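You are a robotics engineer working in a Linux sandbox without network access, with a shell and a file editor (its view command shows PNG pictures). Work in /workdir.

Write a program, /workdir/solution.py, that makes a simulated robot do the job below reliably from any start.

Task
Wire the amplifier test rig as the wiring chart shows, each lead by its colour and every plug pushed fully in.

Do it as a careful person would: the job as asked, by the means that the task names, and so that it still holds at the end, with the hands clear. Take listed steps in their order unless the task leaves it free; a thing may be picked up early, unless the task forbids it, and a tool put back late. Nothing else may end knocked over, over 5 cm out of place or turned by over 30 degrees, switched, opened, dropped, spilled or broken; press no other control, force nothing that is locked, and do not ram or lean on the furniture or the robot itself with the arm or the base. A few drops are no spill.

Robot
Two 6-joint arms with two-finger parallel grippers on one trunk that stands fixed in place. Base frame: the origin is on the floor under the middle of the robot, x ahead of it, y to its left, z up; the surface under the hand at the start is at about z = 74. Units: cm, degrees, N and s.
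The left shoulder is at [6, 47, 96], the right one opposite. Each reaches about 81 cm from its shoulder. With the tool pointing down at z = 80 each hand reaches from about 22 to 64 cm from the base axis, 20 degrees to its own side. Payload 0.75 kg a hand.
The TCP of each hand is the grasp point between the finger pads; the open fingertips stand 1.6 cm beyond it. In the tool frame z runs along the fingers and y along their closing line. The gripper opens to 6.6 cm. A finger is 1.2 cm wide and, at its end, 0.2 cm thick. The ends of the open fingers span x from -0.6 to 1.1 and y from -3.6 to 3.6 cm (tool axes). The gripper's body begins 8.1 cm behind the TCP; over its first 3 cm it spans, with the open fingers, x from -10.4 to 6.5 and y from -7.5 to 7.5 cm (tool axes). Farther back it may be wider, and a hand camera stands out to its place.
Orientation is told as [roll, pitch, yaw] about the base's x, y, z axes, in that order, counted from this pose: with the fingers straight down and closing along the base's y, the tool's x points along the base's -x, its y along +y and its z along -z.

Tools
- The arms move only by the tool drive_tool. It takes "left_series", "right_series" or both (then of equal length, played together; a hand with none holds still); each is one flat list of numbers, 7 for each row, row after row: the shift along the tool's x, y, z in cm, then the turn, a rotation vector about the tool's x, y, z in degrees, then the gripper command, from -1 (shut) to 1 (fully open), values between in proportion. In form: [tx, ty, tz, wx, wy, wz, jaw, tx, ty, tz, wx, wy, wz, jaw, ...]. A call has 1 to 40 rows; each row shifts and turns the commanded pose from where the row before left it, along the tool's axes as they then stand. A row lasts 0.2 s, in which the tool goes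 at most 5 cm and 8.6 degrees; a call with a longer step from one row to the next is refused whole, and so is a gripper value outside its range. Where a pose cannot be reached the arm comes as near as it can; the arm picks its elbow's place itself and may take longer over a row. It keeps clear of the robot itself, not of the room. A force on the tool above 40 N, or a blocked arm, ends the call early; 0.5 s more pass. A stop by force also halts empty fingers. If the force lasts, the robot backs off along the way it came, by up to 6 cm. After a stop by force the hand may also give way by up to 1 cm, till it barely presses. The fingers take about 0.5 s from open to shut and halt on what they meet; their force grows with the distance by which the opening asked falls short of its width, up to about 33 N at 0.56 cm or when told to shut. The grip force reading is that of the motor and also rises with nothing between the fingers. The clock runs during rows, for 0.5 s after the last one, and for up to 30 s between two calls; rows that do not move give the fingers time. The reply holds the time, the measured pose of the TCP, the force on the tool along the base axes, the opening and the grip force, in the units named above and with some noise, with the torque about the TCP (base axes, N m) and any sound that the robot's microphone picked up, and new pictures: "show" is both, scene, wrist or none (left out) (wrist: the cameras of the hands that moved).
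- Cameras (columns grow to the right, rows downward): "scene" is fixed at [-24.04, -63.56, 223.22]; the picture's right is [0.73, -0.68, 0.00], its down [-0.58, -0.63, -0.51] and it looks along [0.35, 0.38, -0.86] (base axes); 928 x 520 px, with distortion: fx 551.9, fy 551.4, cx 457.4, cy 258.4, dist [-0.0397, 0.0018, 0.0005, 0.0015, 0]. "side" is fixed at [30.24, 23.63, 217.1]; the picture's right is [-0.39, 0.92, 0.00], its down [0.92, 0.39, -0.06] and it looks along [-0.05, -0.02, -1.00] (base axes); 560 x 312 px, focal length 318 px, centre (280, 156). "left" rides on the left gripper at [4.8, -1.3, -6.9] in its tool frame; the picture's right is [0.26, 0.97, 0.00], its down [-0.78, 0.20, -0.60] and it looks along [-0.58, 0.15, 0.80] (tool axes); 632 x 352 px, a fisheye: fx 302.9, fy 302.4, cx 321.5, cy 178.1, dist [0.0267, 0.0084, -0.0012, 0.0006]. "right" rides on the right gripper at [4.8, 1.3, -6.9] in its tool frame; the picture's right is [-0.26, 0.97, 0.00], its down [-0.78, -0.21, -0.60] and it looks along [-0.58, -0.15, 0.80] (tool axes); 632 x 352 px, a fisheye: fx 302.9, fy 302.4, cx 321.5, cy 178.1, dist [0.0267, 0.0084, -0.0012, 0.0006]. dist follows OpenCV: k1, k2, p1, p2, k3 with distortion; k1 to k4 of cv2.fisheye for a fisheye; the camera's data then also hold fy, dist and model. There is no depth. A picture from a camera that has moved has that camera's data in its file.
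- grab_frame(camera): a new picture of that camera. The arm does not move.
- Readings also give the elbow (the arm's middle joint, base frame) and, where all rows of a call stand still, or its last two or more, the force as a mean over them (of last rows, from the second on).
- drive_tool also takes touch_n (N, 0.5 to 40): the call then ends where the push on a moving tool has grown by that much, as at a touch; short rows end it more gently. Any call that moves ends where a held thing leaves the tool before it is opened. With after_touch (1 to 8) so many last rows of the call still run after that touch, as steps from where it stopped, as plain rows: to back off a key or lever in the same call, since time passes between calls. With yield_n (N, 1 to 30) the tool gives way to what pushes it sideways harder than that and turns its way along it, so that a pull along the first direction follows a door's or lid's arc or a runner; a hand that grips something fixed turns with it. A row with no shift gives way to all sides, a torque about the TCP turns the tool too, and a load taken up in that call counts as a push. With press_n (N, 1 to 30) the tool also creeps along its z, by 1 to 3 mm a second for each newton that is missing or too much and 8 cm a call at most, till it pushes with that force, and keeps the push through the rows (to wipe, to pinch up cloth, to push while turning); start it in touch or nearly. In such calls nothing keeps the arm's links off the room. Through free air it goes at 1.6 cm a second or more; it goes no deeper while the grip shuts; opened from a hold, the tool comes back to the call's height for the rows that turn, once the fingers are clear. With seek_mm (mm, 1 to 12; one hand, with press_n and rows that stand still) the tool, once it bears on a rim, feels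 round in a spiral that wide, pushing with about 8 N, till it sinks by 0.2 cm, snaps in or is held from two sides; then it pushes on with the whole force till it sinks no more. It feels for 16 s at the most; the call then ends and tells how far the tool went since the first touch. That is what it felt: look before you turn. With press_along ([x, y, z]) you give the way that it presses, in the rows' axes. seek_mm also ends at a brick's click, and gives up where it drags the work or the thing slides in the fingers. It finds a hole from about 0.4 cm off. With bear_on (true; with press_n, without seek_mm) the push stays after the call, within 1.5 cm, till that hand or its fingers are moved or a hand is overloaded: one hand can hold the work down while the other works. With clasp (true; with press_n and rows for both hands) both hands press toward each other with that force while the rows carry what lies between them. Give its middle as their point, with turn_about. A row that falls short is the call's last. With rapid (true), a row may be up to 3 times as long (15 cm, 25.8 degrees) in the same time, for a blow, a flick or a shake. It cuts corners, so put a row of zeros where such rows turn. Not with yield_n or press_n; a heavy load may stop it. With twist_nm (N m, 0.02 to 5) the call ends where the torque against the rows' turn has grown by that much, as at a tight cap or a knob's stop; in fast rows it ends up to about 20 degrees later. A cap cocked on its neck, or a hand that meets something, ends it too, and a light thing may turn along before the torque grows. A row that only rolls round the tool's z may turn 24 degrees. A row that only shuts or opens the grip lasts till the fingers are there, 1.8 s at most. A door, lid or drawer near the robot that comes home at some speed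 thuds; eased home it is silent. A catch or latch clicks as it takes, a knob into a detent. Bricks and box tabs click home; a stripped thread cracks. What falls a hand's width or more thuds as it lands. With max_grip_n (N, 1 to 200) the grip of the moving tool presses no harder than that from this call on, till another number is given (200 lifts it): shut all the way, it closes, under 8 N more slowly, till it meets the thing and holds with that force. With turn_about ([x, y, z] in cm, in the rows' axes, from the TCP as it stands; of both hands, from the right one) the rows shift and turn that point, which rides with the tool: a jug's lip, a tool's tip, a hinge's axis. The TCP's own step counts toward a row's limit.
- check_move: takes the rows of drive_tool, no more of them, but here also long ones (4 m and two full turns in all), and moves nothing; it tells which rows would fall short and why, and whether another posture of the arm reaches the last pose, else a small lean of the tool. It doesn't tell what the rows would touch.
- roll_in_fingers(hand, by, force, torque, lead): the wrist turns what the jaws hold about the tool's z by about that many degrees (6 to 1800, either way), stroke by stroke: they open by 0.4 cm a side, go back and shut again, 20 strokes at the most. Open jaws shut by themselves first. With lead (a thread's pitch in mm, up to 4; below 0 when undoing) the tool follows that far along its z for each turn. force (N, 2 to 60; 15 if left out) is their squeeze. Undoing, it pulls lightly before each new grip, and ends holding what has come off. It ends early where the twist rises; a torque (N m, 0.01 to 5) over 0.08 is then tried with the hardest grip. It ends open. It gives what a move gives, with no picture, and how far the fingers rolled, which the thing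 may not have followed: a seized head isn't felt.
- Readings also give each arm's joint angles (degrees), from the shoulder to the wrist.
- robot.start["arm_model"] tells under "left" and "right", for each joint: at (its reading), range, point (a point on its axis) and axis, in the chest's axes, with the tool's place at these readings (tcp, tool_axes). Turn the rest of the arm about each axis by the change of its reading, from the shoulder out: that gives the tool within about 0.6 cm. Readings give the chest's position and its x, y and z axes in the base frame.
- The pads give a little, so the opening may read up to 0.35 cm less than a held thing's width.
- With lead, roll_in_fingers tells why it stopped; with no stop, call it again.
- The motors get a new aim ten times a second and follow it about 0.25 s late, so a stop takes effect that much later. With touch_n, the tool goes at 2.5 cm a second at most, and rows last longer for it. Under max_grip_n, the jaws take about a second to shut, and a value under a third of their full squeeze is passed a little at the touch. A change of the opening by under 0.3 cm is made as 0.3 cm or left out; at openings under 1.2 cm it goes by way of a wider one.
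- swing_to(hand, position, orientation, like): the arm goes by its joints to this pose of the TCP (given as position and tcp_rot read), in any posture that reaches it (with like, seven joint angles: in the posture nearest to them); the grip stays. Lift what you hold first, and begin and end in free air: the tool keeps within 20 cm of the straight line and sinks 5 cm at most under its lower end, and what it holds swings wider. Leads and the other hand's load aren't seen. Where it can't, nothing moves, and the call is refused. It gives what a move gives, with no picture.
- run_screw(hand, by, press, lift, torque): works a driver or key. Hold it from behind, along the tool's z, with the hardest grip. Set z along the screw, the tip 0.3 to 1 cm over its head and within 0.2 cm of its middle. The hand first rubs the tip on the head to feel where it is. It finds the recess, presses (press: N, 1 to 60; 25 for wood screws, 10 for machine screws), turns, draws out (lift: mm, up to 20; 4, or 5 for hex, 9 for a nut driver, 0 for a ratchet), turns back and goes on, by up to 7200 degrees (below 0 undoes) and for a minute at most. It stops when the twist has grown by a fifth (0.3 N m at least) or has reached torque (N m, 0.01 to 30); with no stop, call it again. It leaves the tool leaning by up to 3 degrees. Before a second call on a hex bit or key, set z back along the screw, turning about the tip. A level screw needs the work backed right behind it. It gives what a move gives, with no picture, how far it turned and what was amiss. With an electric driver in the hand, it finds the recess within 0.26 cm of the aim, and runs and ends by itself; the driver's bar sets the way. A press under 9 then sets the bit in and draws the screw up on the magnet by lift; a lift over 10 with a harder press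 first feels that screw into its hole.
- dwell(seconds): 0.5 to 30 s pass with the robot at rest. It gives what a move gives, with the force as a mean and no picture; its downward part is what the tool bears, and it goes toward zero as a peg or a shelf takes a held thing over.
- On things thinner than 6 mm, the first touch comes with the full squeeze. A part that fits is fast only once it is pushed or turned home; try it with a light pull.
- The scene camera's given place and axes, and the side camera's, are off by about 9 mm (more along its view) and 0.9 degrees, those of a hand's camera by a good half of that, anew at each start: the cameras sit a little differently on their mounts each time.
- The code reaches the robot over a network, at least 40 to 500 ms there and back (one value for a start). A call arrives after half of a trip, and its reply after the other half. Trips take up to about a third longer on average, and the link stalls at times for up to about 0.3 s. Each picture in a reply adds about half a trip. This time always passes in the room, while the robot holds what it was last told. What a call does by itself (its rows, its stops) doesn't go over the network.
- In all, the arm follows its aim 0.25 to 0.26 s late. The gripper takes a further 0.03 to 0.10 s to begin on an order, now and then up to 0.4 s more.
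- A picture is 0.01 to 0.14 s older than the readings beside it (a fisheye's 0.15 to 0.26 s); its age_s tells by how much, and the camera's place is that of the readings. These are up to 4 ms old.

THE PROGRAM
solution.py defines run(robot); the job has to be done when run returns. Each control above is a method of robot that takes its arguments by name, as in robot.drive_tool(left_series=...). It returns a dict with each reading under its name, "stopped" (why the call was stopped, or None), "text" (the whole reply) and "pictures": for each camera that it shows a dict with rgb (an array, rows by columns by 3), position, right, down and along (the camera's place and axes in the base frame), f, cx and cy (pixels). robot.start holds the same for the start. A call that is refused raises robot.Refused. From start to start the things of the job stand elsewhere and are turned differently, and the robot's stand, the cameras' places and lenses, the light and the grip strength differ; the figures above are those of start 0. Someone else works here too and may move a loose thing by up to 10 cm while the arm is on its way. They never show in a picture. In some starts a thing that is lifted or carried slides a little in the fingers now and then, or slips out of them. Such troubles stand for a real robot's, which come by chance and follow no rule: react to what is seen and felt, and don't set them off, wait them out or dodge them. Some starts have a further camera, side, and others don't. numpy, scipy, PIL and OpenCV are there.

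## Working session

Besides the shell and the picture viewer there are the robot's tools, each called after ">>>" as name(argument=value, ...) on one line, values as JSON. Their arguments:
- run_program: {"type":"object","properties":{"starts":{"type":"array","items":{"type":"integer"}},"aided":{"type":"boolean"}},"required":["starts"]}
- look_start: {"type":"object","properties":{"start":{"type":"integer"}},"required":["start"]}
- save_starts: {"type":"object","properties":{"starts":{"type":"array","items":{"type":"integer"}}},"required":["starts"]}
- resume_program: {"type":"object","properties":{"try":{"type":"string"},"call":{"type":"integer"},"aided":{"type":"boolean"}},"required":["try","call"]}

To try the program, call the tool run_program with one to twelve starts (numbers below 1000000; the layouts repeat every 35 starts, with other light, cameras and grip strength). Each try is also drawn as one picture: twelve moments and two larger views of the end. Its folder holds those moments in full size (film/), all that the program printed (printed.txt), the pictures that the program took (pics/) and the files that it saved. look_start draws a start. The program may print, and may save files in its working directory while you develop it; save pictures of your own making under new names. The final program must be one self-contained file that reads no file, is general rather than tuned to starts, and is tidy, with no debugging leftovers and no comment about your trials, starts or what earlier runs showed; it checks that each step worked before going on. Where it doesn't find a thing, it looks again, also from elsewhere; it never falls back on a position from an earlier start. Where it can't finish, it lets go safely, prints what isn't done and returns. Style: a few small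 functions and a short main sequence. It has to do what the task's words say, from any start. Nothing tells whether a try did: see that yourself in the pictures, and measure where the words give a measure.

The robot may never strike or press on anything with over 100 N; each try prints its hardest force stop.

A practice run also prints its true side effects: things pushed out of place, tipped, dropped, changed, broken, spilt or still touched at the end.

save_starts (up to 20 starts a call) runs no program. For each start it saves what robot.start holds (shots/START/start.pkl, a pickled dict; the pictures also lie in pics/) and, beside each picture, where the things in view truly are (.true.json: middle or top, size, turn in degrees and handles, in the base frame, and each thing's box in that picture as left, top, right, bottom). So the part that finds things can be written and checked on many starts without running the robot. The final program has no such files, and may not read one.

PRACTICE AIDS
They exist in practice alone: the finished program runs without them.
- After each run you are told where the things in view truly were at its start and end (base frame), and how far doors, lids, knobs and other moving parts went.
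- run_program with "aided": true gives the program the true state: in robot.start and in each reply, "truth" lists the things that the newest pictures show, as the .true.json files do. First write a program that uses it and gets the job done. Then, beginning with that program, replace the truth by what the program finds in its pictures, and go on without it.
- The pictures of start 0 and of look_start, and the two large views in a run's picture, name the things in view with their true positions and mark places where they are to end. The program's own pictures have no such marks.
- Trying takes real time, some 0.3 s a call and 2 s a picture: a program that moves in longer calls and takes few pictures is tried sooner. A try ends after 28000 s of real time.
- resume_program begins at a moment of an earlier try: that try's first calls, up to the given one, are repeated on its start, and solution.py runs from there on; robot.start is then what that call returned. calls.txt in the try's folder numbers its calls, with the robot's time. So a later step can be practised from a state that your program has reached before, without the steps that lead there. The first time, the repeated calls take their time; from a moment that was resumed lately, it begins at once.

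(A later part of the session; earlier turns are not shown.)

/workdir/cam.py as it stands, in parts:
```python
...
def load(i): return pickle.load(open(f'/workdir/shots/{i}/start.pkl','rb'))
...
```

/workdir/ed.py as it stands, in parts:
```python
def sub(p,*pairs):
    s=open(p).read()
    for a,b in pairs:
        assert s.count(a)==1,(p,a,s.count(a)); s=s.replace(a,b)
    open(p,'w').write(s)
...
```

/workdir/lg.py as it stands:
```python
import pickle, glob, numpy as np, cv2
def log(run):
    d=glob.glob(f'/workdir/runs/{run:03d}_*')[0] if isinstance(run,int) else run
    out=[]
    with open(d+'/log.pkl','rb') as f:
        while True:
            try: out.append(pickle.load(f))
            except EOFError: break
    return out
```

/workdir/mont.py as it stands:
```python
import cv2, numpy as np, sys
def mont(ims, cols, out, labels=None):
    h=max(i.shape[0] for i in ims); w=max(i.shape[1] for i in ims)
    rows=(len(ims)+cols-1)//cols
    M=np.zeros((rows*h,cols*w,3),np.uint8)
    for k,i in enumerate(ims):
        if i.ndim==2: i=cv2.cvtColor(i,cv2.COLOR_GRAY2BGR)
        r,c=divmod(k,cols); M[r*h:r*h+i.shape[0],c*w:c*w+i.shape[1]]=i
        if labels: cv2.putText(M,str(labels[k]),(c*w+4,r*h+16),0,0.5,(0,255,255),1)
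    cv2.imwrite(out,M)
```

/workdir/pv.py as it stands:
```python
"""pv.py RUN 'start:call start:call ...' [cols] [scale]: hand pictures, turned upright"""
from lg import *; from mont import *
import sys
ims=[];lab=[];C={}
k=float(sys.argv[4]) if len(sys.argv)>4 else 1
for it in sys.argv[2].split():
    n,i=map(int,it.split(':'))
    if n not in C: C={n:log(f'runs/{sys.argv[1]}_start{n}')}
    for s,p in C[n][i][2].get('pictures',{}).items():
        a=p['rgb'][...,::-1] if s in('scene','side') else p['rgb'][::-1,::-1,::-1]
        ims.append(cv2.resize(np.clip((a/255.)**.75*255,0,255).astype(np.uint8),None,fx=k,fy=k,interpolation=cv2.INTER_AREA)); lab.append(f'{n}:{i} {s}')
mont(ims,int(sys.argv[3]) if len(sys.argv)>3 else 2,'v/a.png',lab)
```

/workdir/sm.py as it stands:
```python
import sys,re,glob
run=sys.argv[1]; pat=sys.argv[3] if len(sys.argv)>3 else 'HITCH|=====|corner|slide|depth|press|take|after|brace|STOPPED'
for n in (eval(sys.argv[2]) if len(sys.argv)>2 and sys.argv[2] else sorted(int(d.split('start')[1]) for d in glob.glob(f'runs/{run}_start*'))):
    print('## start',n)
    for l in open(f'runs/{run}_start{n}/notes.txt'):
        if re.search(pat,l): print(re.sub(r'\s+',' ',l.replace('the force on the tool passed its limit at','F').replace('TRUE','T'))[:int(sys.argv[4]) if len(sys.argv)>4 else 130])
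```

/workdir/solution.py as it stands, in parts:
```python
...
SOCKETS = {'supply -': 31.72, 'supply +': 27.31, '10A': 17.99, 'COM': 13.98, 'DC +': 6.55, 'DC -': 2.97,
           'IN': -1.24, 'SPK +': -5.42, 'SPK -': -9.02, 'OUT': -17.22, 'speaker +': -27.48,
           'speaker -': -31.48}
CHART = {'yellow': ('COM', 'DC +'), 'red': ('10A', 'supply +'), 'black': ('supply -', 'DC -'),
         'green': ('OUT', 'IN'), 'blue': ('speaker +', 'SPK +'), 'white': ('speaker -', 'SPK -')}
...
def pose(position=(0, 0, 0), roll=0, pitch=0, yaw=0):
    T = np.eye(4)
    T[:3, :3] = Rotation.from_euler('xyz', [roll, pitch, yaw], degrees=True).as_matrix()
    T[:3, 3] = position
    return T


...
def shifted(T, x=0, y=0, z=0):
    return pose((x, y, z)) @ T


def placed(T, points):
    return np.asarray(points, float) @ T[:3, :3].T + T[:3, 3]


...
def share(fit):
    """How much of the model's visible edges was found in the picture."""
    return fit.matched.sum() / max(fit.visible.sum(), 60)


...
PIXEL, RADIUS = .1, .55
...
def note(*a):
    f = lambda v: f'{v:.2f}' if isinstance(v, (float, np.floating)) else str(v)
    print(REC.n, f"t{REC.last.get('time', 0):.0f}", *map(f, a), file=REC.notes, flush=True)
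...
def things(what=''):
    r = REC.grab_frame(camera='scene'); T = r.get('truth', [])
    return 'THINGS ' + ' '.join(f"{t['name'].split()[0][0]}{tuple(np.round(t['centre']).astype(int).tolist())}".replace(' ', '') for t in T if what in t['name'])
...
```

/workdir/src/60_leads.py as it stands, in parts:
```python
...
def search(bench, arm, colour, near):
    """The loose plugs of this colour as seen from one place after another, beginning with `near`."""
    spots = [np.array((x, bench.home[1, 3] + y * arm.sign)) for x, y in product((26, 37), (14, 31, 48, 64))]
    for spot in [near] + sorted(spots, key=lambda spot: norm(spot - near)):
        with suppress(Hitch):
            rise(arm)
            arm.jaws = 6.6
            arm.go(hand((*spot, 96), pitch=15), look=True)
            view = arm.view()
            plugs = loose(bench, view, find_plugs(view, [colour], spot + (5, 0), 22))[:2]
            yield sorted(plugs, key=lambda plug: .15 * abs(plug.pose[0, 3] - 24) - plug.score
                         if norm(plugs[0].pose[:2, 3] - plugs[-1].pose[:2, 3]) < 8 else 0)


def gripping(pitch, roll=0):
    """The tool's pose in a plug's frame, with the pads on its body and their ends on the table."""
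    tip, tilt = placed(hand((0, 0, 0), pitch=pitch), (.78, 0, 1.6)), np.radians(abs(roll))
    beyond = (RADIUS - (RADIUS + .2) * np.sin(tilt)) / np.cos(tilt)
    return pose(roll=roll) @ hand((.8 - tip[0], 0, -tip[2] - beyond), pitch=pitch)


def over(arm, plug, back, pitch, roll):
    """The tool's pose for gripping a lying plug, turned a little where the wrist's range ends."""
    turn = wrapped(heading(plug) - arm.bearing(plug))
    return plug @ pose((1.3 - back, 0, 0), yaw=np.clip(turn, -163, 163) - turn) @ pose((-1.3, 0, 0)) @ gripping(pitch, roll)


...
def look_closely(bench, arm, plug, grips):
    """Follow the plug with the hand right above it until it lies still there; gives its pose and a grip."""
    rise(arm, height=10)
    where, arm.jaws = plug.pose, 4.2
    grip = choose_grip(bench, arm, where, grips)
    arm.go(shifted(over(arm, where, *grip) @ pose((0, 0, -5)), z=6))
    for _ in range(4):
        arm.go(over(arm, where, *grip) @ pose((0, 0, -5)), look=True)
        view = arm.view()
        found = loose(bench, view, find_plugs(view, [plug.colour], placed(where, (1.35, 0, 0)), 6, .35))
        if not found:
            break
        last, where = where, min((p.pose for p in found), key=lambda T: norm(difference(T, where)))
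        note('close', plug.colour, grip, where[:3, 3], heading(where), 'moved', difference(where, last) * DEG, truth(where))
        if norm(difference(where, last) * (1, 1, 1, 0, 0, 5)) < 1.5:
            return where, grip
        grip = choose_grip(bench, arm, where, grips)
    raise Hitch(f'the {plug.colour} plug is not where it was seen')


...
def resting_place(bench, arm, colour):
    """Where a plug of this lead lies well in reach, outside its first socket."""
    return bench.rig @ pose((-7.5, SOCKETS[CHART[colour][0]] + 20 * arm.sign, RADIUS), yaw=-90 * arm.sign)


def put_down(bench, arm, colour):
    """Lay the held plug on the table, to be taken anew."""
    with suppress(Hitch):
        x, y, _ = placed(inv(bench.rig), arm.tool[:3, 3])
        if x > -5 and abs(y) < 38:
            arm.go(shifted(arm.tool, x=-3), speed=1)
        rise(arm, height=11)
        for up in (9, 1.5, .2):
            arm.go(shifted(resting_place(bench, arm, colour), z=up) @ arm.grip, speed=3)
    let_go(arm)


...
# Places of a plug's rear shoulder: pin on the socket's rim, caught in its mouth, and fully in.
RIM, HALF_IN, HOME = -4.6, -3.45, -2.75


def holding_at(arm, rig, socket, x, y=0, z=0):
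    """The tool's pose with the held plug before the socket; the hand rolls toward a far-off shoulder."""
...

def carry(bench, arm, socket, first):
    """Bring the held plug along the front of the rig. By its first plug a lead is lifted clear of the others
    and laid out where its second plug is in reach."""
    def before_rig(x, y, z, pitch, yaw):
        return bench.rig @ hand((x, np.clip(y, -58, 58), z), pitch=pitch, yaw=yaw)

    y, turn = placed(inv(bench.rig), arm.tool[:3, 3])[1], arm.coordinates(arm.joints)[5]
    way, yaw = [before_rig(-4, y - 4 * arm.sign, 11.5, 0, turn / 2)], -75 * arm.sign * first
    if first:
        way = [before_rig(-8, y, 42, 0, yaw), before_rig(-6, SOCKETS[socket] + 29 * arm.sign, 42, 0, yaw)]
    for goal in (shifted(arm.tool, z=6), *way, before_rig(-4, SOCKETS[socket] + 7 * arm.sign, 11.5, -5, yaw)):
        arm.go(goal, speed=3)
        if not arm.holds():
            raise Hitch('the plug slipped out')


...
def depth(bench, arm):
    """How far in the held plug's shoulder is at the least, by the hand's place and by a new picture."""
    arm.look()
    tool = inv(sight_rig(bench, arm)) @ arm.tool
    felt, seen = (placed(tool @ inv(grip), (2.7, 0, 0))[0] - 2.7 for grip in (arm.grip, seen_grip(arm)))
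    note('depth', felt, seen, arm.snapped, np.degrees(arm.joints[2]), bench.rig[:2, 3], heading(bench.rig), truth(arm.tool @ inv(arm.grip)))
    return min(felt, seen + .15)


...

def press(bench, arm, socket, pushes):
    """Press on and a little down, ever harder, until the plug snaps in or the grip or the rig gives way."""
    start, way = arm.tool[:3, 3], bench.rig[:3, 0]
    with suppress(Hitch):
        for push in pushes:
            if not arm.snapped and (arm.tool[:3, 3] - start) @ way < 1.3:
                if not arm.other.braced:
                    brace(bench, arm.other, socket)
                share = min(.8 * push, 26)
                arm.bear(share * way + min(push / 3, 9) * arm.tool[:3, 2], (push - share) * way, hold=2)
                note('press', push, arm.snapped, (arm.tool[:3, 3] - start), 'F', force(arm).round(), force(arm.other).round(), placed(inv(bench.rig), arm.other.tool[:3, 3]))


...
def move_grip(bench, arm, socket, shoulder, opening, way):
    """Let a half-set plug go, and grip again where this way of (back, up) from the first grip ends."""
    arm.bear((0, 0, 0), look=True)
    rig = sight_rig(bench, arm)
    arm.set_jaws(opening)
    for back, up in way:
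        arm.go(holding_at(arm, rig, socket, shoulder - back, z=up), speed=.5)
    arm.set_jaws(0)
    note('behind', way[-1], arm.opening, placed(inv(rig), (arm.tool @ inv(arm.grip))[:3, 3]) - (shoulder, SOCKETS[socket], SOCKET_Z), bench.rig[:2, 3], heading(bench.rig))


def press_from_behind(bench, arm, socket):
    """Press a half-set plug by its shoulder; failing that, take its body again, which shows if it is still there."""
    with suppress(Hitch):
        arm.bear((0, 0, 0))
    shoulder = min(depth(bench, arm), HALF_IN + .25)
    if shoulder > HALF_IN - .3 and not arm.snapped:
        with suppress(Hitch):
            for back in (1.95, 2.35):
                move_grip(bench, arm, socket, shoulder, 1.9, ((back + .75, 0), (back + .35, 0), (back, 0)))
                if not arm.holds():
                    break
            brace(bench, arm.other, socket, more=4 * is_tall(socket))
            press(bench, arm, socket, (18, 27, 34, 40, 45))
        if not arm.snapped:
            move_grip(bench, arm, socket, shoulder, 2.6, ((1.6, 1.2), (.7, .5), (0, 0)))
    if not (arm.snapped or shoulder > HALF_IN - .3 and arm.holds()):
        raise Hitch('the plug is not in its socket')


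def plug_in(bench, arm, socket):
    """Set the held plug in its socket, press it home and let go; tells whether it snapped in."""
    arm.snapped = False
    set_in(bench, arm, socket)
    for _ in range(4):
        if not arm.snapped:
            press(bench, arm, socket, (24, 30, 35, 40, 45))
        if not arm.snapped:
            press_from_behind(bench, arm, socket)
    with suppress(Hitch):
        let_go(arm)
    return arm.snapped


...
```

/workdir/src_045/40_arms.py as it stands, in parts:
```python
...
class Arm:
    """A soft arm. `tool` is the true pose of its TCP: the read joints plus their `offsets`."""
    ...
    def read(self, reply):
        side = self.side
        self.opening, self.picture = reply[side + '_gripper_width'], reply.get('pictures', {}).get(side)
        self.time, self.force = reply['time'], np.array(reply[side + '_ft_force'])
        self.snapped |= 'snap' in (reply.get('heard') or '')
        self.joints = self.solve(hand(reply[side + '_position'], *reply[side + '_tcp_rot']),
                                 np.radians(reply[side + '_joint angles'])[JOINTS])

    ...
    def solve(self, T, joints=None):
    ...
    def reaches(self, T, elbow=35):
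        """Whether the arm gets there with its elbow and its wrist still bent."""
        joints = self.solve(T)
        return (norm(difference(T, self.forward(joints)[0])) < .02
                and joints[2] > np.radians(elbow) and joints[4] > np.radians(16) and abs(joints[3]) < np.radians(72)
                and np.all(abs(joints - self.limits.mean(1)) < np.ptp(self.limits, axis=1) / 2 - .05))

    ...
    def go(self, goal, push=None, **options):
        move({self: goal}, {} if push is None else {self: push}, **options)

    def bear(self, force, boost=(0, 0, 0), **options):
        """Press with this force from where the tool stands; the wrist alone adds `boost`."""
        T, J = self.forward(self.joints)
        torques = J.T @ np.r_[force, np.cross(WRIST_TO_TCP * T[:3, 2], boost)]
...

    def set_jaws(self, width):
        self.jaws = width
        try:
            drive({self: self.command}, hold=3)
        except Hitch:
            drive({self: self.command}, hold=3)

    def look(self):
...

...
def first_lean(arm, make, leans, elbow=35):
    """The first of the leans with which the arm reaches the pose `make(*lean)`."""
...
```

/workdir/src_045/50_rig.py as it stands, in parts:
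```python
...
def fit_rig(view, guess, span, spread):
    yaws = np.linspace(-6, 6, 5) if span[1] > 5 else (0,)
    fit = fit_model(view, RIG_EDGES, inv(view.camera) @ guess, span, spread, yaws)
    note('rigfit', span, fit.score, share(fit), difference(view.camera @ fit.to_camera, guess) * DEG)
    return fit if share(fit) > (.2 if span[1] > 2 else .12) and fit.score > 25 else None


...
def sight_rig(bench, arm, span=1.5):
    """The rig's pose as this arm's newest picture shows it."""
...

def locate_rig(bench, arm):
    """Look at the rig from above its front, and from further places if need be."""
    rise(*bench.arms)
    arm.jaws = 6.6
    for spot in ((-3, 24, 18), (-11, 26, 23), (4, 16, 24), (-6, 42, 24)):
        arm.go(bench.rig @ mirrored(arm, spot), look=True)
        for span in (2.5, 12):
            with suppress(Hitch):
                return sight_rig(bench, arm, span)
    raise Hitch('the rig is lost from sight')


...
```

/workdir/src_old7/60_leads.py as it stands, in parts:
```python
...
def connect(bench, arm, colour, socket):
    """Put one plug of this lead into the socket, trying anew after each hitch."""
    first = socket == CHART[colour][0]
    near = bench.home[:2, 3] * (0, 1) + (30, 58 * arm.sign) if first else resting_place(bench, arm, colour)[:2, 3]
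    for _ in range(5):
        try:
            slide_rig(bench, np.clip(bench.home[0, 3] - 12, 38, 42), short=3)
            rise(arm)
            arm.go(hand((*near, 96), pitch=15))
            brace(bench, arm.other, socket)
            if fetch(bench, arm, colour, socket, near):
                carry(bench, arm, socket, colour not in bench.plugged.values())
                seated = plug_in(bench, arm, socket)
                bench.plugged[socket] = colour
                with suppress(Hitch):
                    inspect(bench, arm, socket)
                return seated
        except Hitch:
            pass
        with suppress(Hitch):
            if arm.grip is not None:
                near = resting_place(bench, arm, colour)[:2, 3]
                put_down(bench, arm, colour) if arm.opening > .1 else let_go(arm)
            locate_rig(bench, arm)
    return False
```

View /workdir/v/a.png

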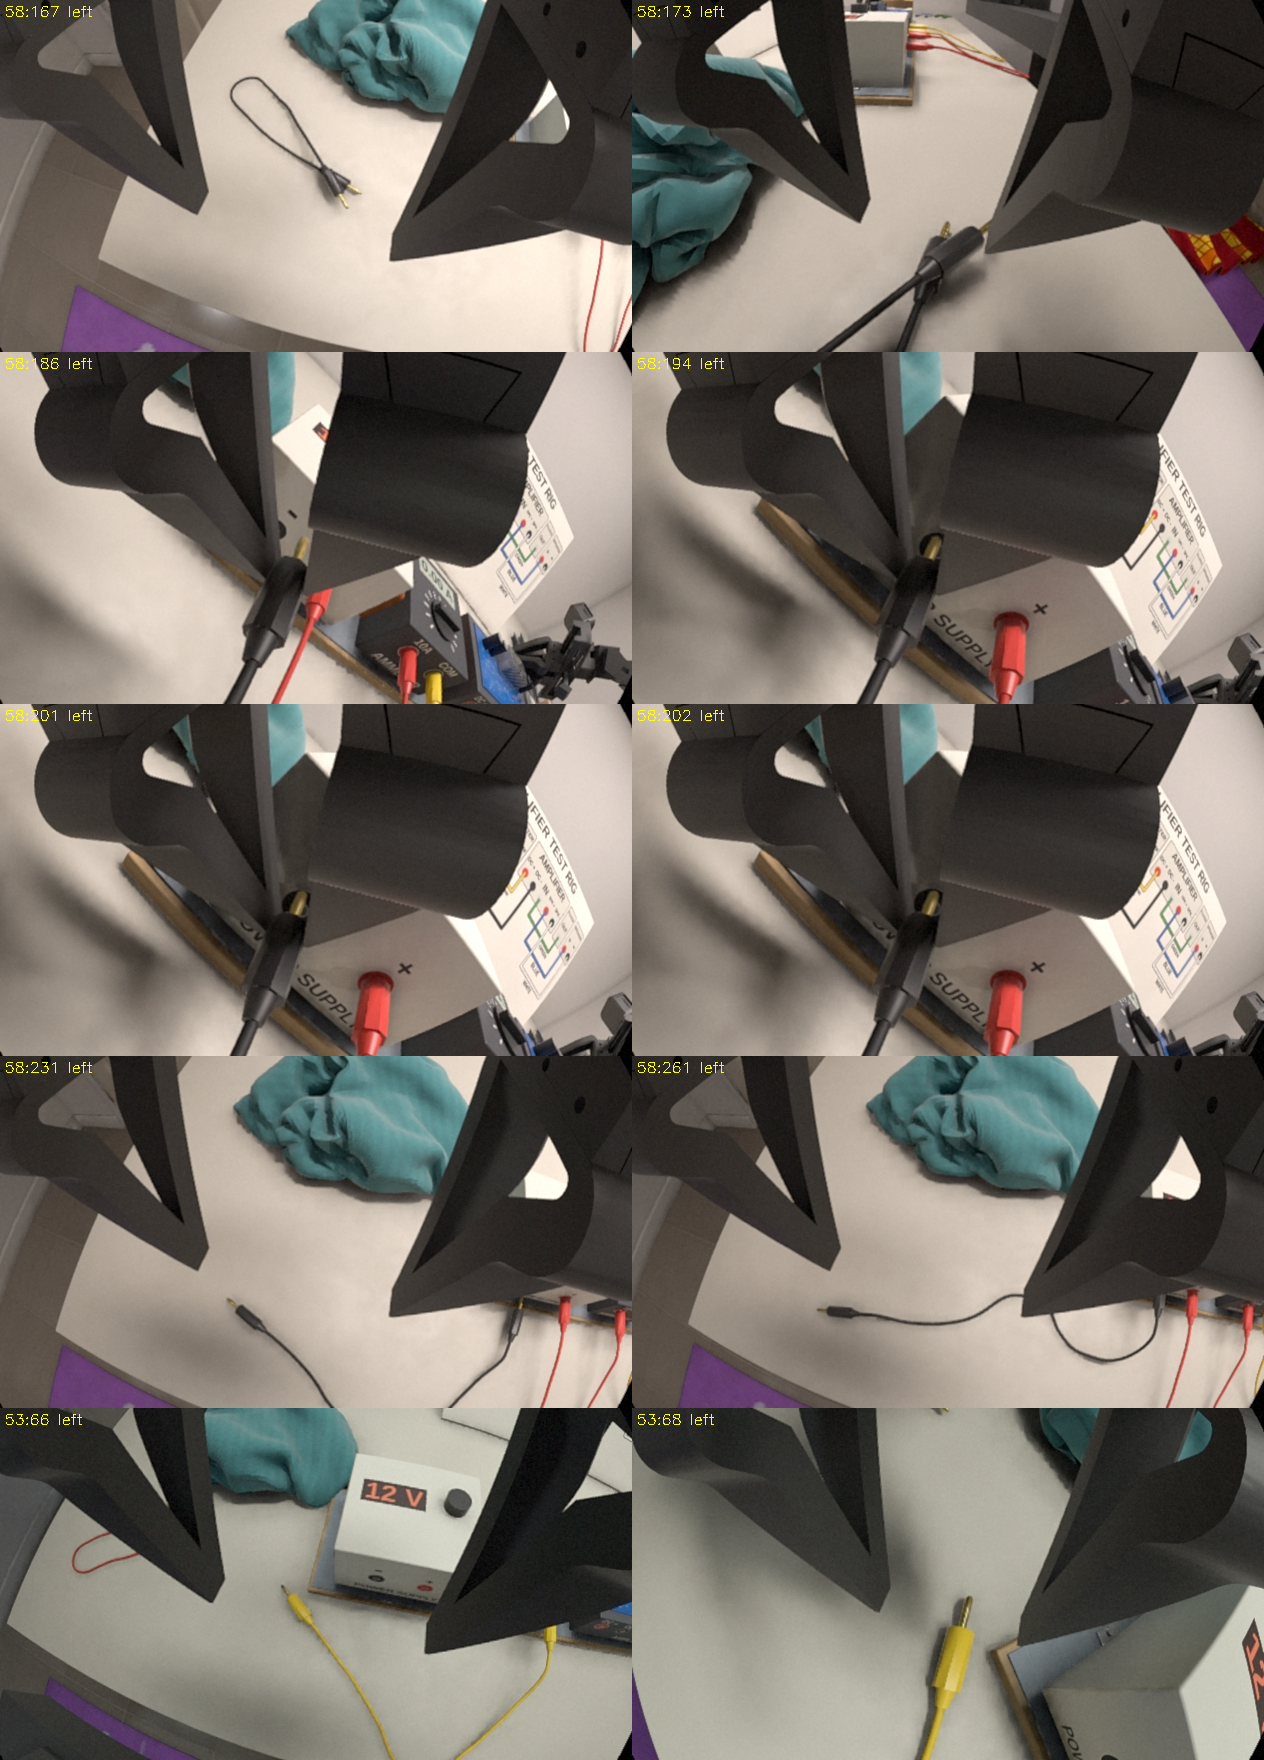

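```bash
cd /workdir && python - <<'E'
import cv2,glob,json,numpy as np,pickle
from mont import mont
ims=[];lab=[]
for n in (10,27,28,29,31,32):
    S=pickle.load(open(f'shots/{n}/start.pkl','rb')); p=S['pictures']['scene']
    R=np.array([p['right'],p['down'],p['along']]); 
    for (y0,y1) in ((35,105),(-100,-40)):
        X,Y=np.meshgrid(np.linspace(75,10,260),np.linspace(y1,y0,280),indexing='ij')
        P=(np.stack([X,Y,np.full_like(X,74.3)],-1)-p['position'])@R.T
        K=np.array([[p['f'],0,p['cx']],[0,p.get('fy',p['f']),p['cy']],[0,0,1.]])
        uv=cv2.projectPoints(P.reshape(-1,3),np.zeros(3),np.zeros(3),K,np.array(p.get('dist',[0]*5),float))[0].reshape(260,280,2).astype(np.float32)
        ims.append(cv2.resize(cv2.remap(p['rgb'][...,::-1].copy(),uv,None,cv2.INTER_CUBIC),None,fx=1.15,fy=1.15)); lab.append(str(n))
mont(ims,4,'v/a.png',lab)
E
```

```text
(no output)
```

View /workdir/v/a.png

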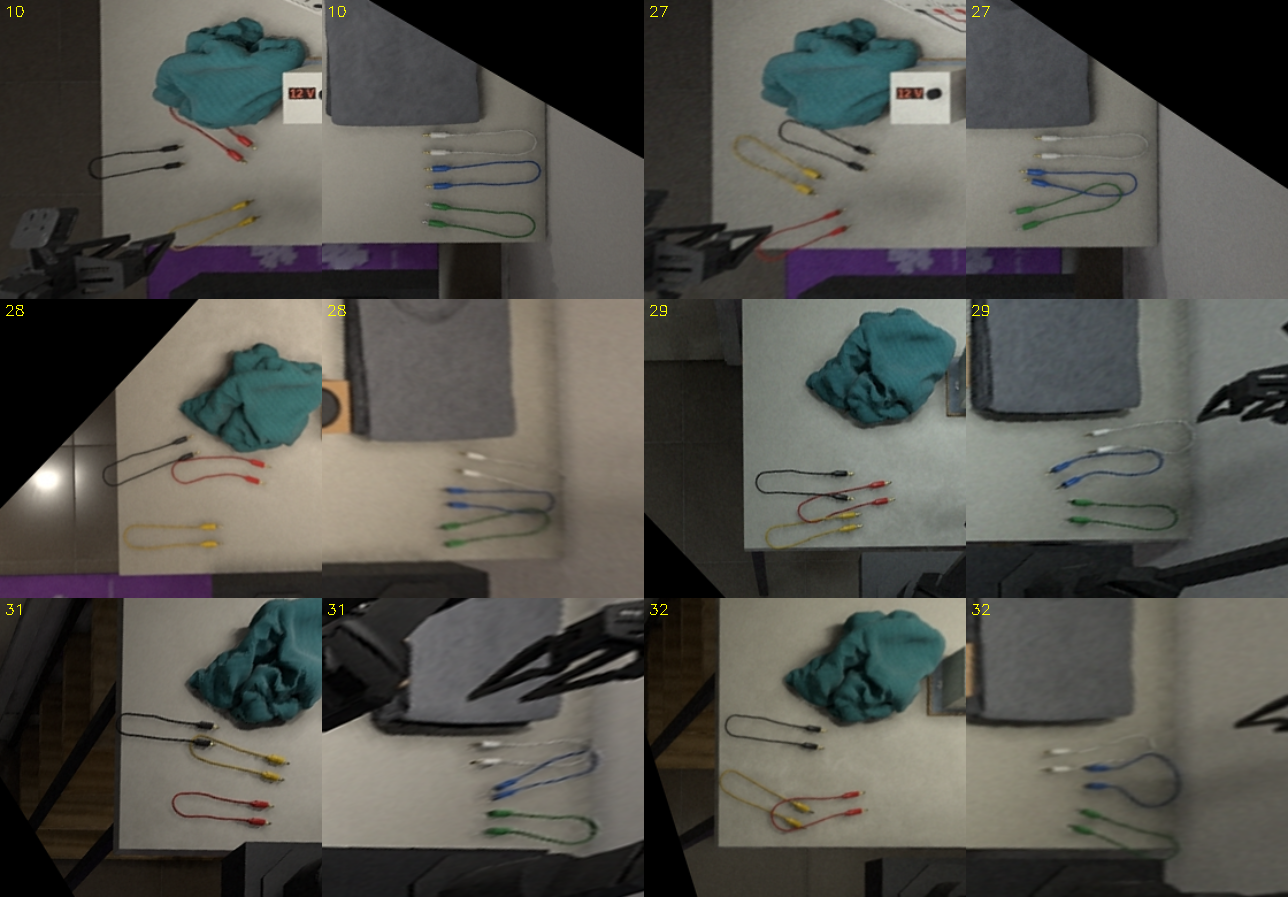

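```bash
cd /workdir && python sm.py 045 "[10]" "HITCH|=====|take|close|present|THINGS|TEXT" 170 | awk '$1>=85 && $1<=175' | cut -c1-190; python - <<'E'
from lg import *
L=log('runs/045_start10')
print([(i,list(r[2].get('pictures',{}))) for i,r in enumerate(L) if 85<i<150 and r[2].get('pictures')])
E
```

```text
87 t178 TEXT heard: snap 
94 t193 ===== red 10A 15 [43.13 56.21 74.55] -124.51 T d[ 0.39 -0.62 0.05] yaw-0 tilt90 
97 t201 close red (0, -15, 0) [43.11 56.24 74.55] -125.00 moved [-0.02 0.02 0. 0. 0. -0.49] T d[ 0.41 -0.57 0.05] yaw-0 tilt90 
102 t209 take 1.03 table 73.84 held-plug [-0. 0. -0.16 0. 0. 0.41] T d[ 0.4 -0.58 0.21] yaw-0 tilt90 
108 t220 TEXT taken 
108 t220 carried THINGS b(36,27,84) b(35,53,75) b(39,16,78) b(39,9,78) b(40,68,75) b(43,69,75) j(26,-60,75) j(30,-60,75) b(34,-61,75) b(38,-60,75) 
109 t224 present [ 0.13 -0. 0.07] lean 15.02 15.59 T d[-0.32 -0.06 0.03] yaw-0 tilt89 
121 t244 TEXT heard: snap 
136 t278 HITCH no loose red plug was found @ connect>fetch 
153 t316 HITCH no loose red plug was found @ connect>fetch 
[(91, ['left']), (94, ['left']), (97, ['left']), (108, ['scene']), (109, ['left']), (117, ['left']), (125, ['left']), (128, ['left']), (129, ['left']), (130, ['left']), (131, ['left']), (132, ['left']), (133, ['left']), (134, ['left']), (135, ['left']), (136, ['left']), (138, ['left']), (145, ['left']), (146, ['left']), (147, ['left']), (148, ['left']), (149, ['left'])]
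```

```bash
cd /workdir && python pv.py 045 "10:94 10:97 10:108 10:109 10:128 10:130"
```

```text
(no output)
```

View /workdir/v/a.png

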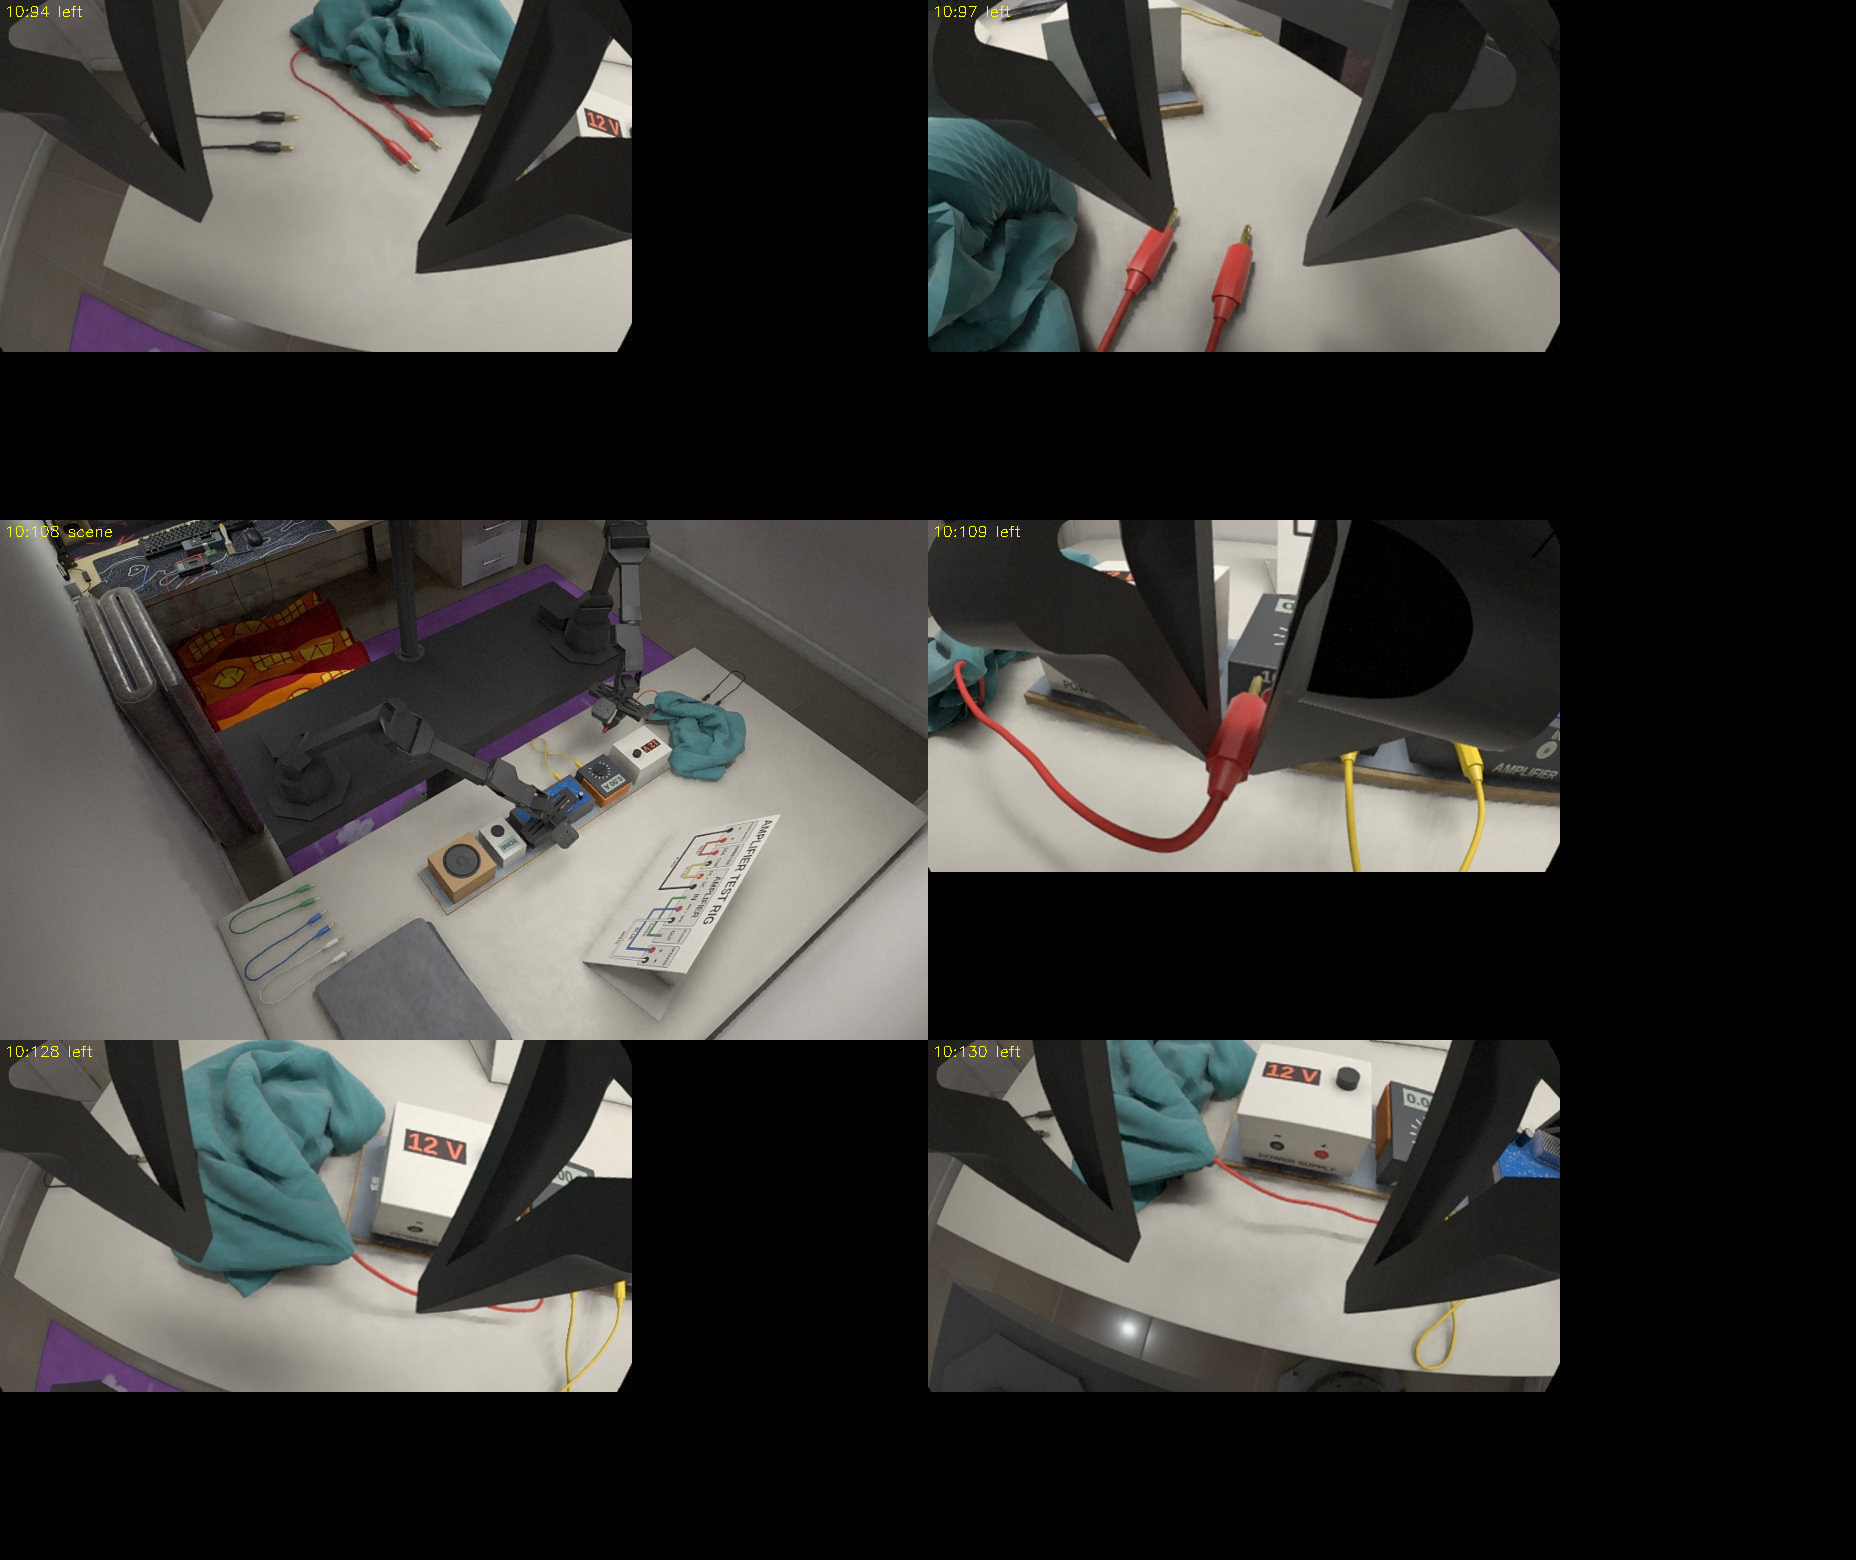

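```bash
cd /workdir && python sm.py 042 "[10]" "HITCH|=====|take|THINGS" 170 | head -14; cat exp.py; python - <<'E'
from lg import *
import cv2
L=log('runs/045_start10')
a=L[94][2]['pictures']['left']['rgb'][::-1,::-1,::-1][20:190,260:480]
b=L[109][2]['pictures']['left']['rgb'][::-1,::-1,::-1][80:250,0:220]
import numpy as np
cv2.imwrite('v/a.png',cv2.resize(np.clip((np.hstack([a,b])/255.)**.7*255,0,255).astype(np.uint8),None,fx=3,fy=3,interpolation=cv2.INTER_CUBIC))
E
```

```text
## start 10
27 t68 ===== yellow COM 15 [27.48 53.82 74.55] -68.63 T d[-0.27 -0.66 0.05] yaw-0 tilt90 
35 t81 take 1.03 table 73.91 held-plug [-0.35 -0.13 -0.09 0. 0. -0.23] T d[-0.28 -0.56 0.14] yaw1 tilt90 
41 t93 TEXT taken 
41 t93 carried THINGS b(41,55,75) b(44,53,75) b(35,24,83) b(33,49,75) b(40,68,75) b(43,69,75) j(26,-60,75) j(30,-60,75) b(34,-61,75) b(38,-60,75) 
59 t126 ===== yellow DC + 15 [32.78 41.33 74.55] 64.06 T d[-0.15 0.53 0.05] yaw-0 tilt90 
66 t139 take 1.03 table 74.10 held-plug [ 0.34 -0.17 0.1 0. 0. -0.36] T d[-0.27 0.55 -0.05] yaw0 tilt90 
89 t181 ===== red supply + 15 [43.09 56.19 74.55] -122.38 T d[ 0.33 -0.68 0.05] yaw-3 tilt90 
97 t197 take 1.03 table 73.92 held-plug [ 0. -0. -0.08 0. 0. 0.05] T d[ 0.44 -0.57 0.13] yaw0 tilt90 
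102 t204 TEXT taken 
102 t204 carried THINGS b(36,36,84) b(44,47,75) b(39,17,78) b(39,9,78) b(40,68,75) b(43,69,75) j(26,-60,75) j(30,-60,75) b(34,-61,75) b(38,-60,75) 
171 t332 ===== red 10A 15 [46.7 44.54 74.55] -73.12 T d[-0.21 -0.58 0.05] yaw-2 tilt90 
173 t338 HITCH the red plug is not where it was seen @ connect>fetch>look_closely 
173 t338 ===== red 10A 60 [46.7 44.54 74.55] -73.12 T d[-0.21 -0.58 0.05] yaw-2 tilt90 
_carry = carry
def carry(bench, arm, socket, trailing):
    _carry(bench, arm, socket, trailing)
    if trailing: note('carried', things('plug'))
```

View /workdir/v/a.png

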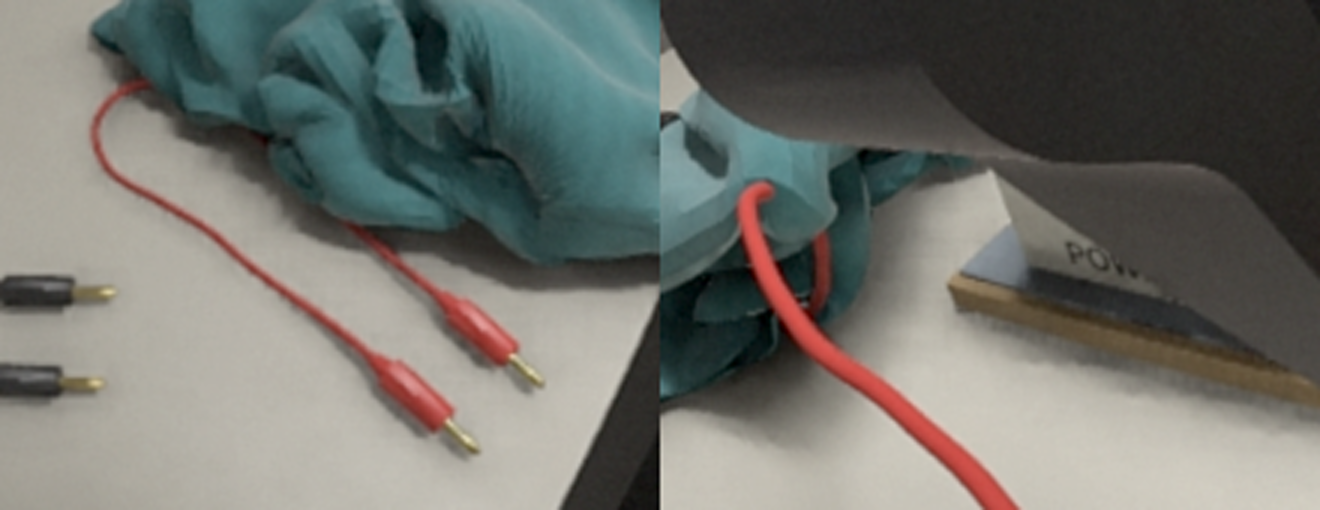

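```bash
cd /workdir && rm -rf src_046 && cp -r src src_046 && PYTHONPATH=. python - <<'E'
from ed import *
sub('src/40_arms.py', ('''    def set_jaws(self, width):
''', '''    def ease(self):
        with suppress(Hitch):
            self.bear((0, 0, 0))

    def set_jaws(self, width):
'''))
sub('src/50_rig.py',
 ("    return fit if share(fit) > (.2 if span[1] > 2 else .12) and fit.score > 25 else None\n",
  "    least_share, least_score = (.2, 25) if span[1] > 2 else (.08, 15)\n    return fit if share(fit) > least_share and fit.score > least_score else None\n"),
 ('''def locate_rig(bench, arm):
''', '''def close_up(bench, arm):
    """The rig's pose by a new picture from where the hand stands; if that shows too little, as last seen."""
    arm.look()
    with suppress(Hitch):
        return sight_rig(bench, arm)
    return bench.rig


def locate_rig(bench, arm):
'''))
sub('src/60_leads.py',
 ('''    with suppress(Hitch):
        arm.bear((0, 0, 0))
    tool, arm.grip = arm.tool, None
''', '''    arm.ease()
    tool, arm.grip = arm.tool, None
'''),
 ('''    return bench.rig @ pose((-7.5, SOCKETS[CHART[colour][0]] + 20 * arm.sign, RADIUS), yaw=-90 * arm.sign)
''', '''    return bench.rig @ pose((-7.5, SOCKETS[CHART[colour][0]] + 20 * arm.sign, RADIUS))
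'''),
 ('''    """Lay the held plug on the table, to be taken anew."""
    with suppress(Hitch):
''', '''    """Lay the held plug on the table in line with its cable, to be taken anew."""
    yaw = 60 if colour in bench.plugged.values() else -90
    spot = resting_place(bench, arm, colour) @ pose((-2, 2 * arm.sign, 0), yaw=yaw * arm.sign)
    with suppress(Hitch):
'''),
 ("            arm.go(shifted(resting_place(bench, arm, colour), z=up) @ arm.grip, speed=3)\n", "            arm.go(shifted(spot, z=up) @ arm.grip, speed=3)\n"),
 ('''def carry(bench, arm, socket, first):
''', '''def shed_loops(arm):
    """Draw the held plug back and dip its nose, so that another lead's loop that lay across it slides off."""
    def dipped(pitch):
        return arm.tool @ pose((3.5, 0, -2.5), pitch=pitch)

    with suppress(Hitch):
        arm.go(dipped(*first_lean(arm, dipped, product((40, 25, 10)))), speed=1.5)


def carry(bench, arm, socket, first):
'''),
 ('''    if first:
        way = [''', '''    if first:
        shed_loops(arm)
        way = ['''),
 ('''    arm.look()
    tool = inv(sight_rig(bench, arm)) @ arm.tool
''', '''    tool = inv(close_up(bench, arm)) @ arm.tool
'''),
 ('''RIM, HALF_IN, HOME = -4.6, -3.45, -2.75
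''', '''RIM, HALF_IN, HOME = -4.6, -3.45, -2.75
# Pushes (N) into the socket, to the arm's own side and up, that wiggle a plug which sticks.
WIGGLE = [(42, -5, 2), (42, 0, 5), (42, 4, 0), (42, -2, -4)]
'''),
 ('''def press(bench, arm, socket, pushes):
''', '''def press(bench, arm, socket, pushes, wiggle=()):
'''),
 ("        for push in pushes:\n            if not arm.snapped and", "        for push, aside, up in [*product(pushes, [0], [0]), *wiggle]:\n            if not arm.snapped and"),
 ('''                share = min(.8 * push, 26)
                arm.bear(share * way + min(push / 3, 9) * arm.tool[:3, 2], (push - share) * way, hold=2)
''', '''                share, bias = min(.8 * push, 26), min(push / 3, 9) * arm.tool[:3, 2] + (0, aside * arm.sign, up)
                arm.bear(share * way + bias, (push - share) * way, hold=2)
'''),
 ("note('press', push, arm.snapped, (arm.tool[:3, 3] - start), 'F',", "note('press', push, arm.snapped, (arm.tool[:3, 3] - start), 'F' + 'w' * bool(aside or up),"),
 ('''    arm.bear((0, 0, 0), look=True)
    rig = sight_rig(bench, arm)
    arm.set_jaws(opening)
''', '''    arm.ease()
    rig = close_up(bench, arm)
    arm.set_jaws(opening)
'''),
 ('''    with suppress(Hitch):
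        arm.bear((0, 0, 0))
    shoulder =''', '''    arm.ease()
    shoulder ='''),
 ("press(bench, arm, socket, (18, 27, 34, 40, 45))", "press(bench, arm, socket, (18, 27, 34, 40, 45), WIGGLE)"),
 ("press(bench, arm, socket, (24, 30, 35, 40, 45))", "press(bench, arm, socket, (24, 30, 35, 40, 45), WIGGLE)"),
 ("    for _ in range(4):\n        if not arm.snapped:", "    for _ in range(5):\n        if not arm.snapped:"),
)
E
cat > exp.py <<'E'
_carry = carry
def carry(bench, arm, socket, first):
    _carry(bench, arm, socket, first)
    if first:
        arm.look(); note('carried', things('plug')); raise SystemExit
_shed = shed_loops
def shed_loops(arm):
    arm.look(); _shed(arm); arm.look(); note('shed')
def brace(*a, **k): pass
E
EXP=1 LIMIT="(200, 10)" python build.py; python - <<'E'
import re
s=open('/workdir/solution.py').read()
exec(s)
import pickle
class R: pass
r=R(); r.start=pickle.load(open('/workdir/shots/16/start.pkl','rb'))
for side,pl in (('left',[(27.4,64,-118),(20,62,-90),(22,50,-70),(45,73,-100),(44,50,-60),(20.5,69,-110),(25,49,-66)]),('right',[(24,-52,96),(22,-57,83),(37,-70,109),(44,-68,90),(22,-54,73),(44,-55,60)])):
    a=Arm(r,side)
    for x,y,h in pl:
        T=shifted(over(a,pose((x,y,74.55),yaw=h),0,-15,0),z=3)
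        G=T@pose((3.5,0,-2.5),pitch=40)
        print(side,x,y,h,a.reaches(T),[a.reaches(T@pose((3.5,0,-2.5),pitch=p)) for p in (40,25,10)],np.degrees(a.solve(G)).round(),(G[:3,3]-T[:3,3]).round(1),'tip',placed(G@inv(gripping(-15)),(4.3,0,0))[2].round(1))
E
```

```text
1287 lines
left 27.4 64 -118 True [np.False_, np.True_, np.True_] [-33.   6. 148. -71.  13. -83.] [1.9 3.6 1.5] tip 77.3
left 20 62 -90 True [np.True_, np.True_, np.True_] [-34.  -1. 159. -70.  22. -58.] [0.  4.  1.5] tip 77.3
left 22 50 -70 True [np.True_, np.True_, np.True_] [  7.   1. 156. -35.  41. -32.] [-1.4  3.8  1.5] tip 77.3
left 45 73 -100 True [np.True_, np.True_, np.True_] [ -28.   32.  100.  -34.   37. -103.] [0.7 4.  1.5] tip 77.3
left 44 50 -60 True [np.True_, np.True_, np.True_] [  3.  29. 106. -24.  61. -43.] [-2.   3.5  1.5] tip 77.3
left 20.5 69 -110 True [np.False_, np.True_, np.True_] [-52.   4. 150. -78.   9. -82.] [1.1 3.9 1.5] tip 77.3
left 25 49 -66 True [np.True_, np.True_, np.True_] [  8.   5. 149. -31.  44. -32.] [-1.6  3.7  1.5] tip 77.3
right 24 -52 96 True [np.True_, np.True_, np.True_] [  2.  -0. 158. -53.  32. -47.] [ 0.4 -4.   1.5] tip 77.3
right 22 -57 83 True [np.True_, np.True_, np.True_] [-15.  -0. 158. -55.  31. -48.] [-0.5 -4.   1.5] tip 77.3
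right 37 -70 109 True [np.True_, np.True_, np.True_] [ -31.   20.  122.  -43.   24. -103.] [ 1.3 -3.8  1.5] tip 77.3
right 44 -68 90 True [np.True_, np.True_, np.True_] [-22.  29. 106. -36.  41. -85.] [ 0.  -4.   1.5] tip 77.3
right 22 -54 73 True [np.True_, np.True_, np.True_] [ -5.   0. 157. -44.  37. -40.] [-1.2 -3.9  1.5] tip 77.3
right 44 -55 60 True [np.True_, np.True_, np.True_] [ -4.  29. 106. -26.  59. -48.] [-2.  -3.5  1.5] tip 77.3
```

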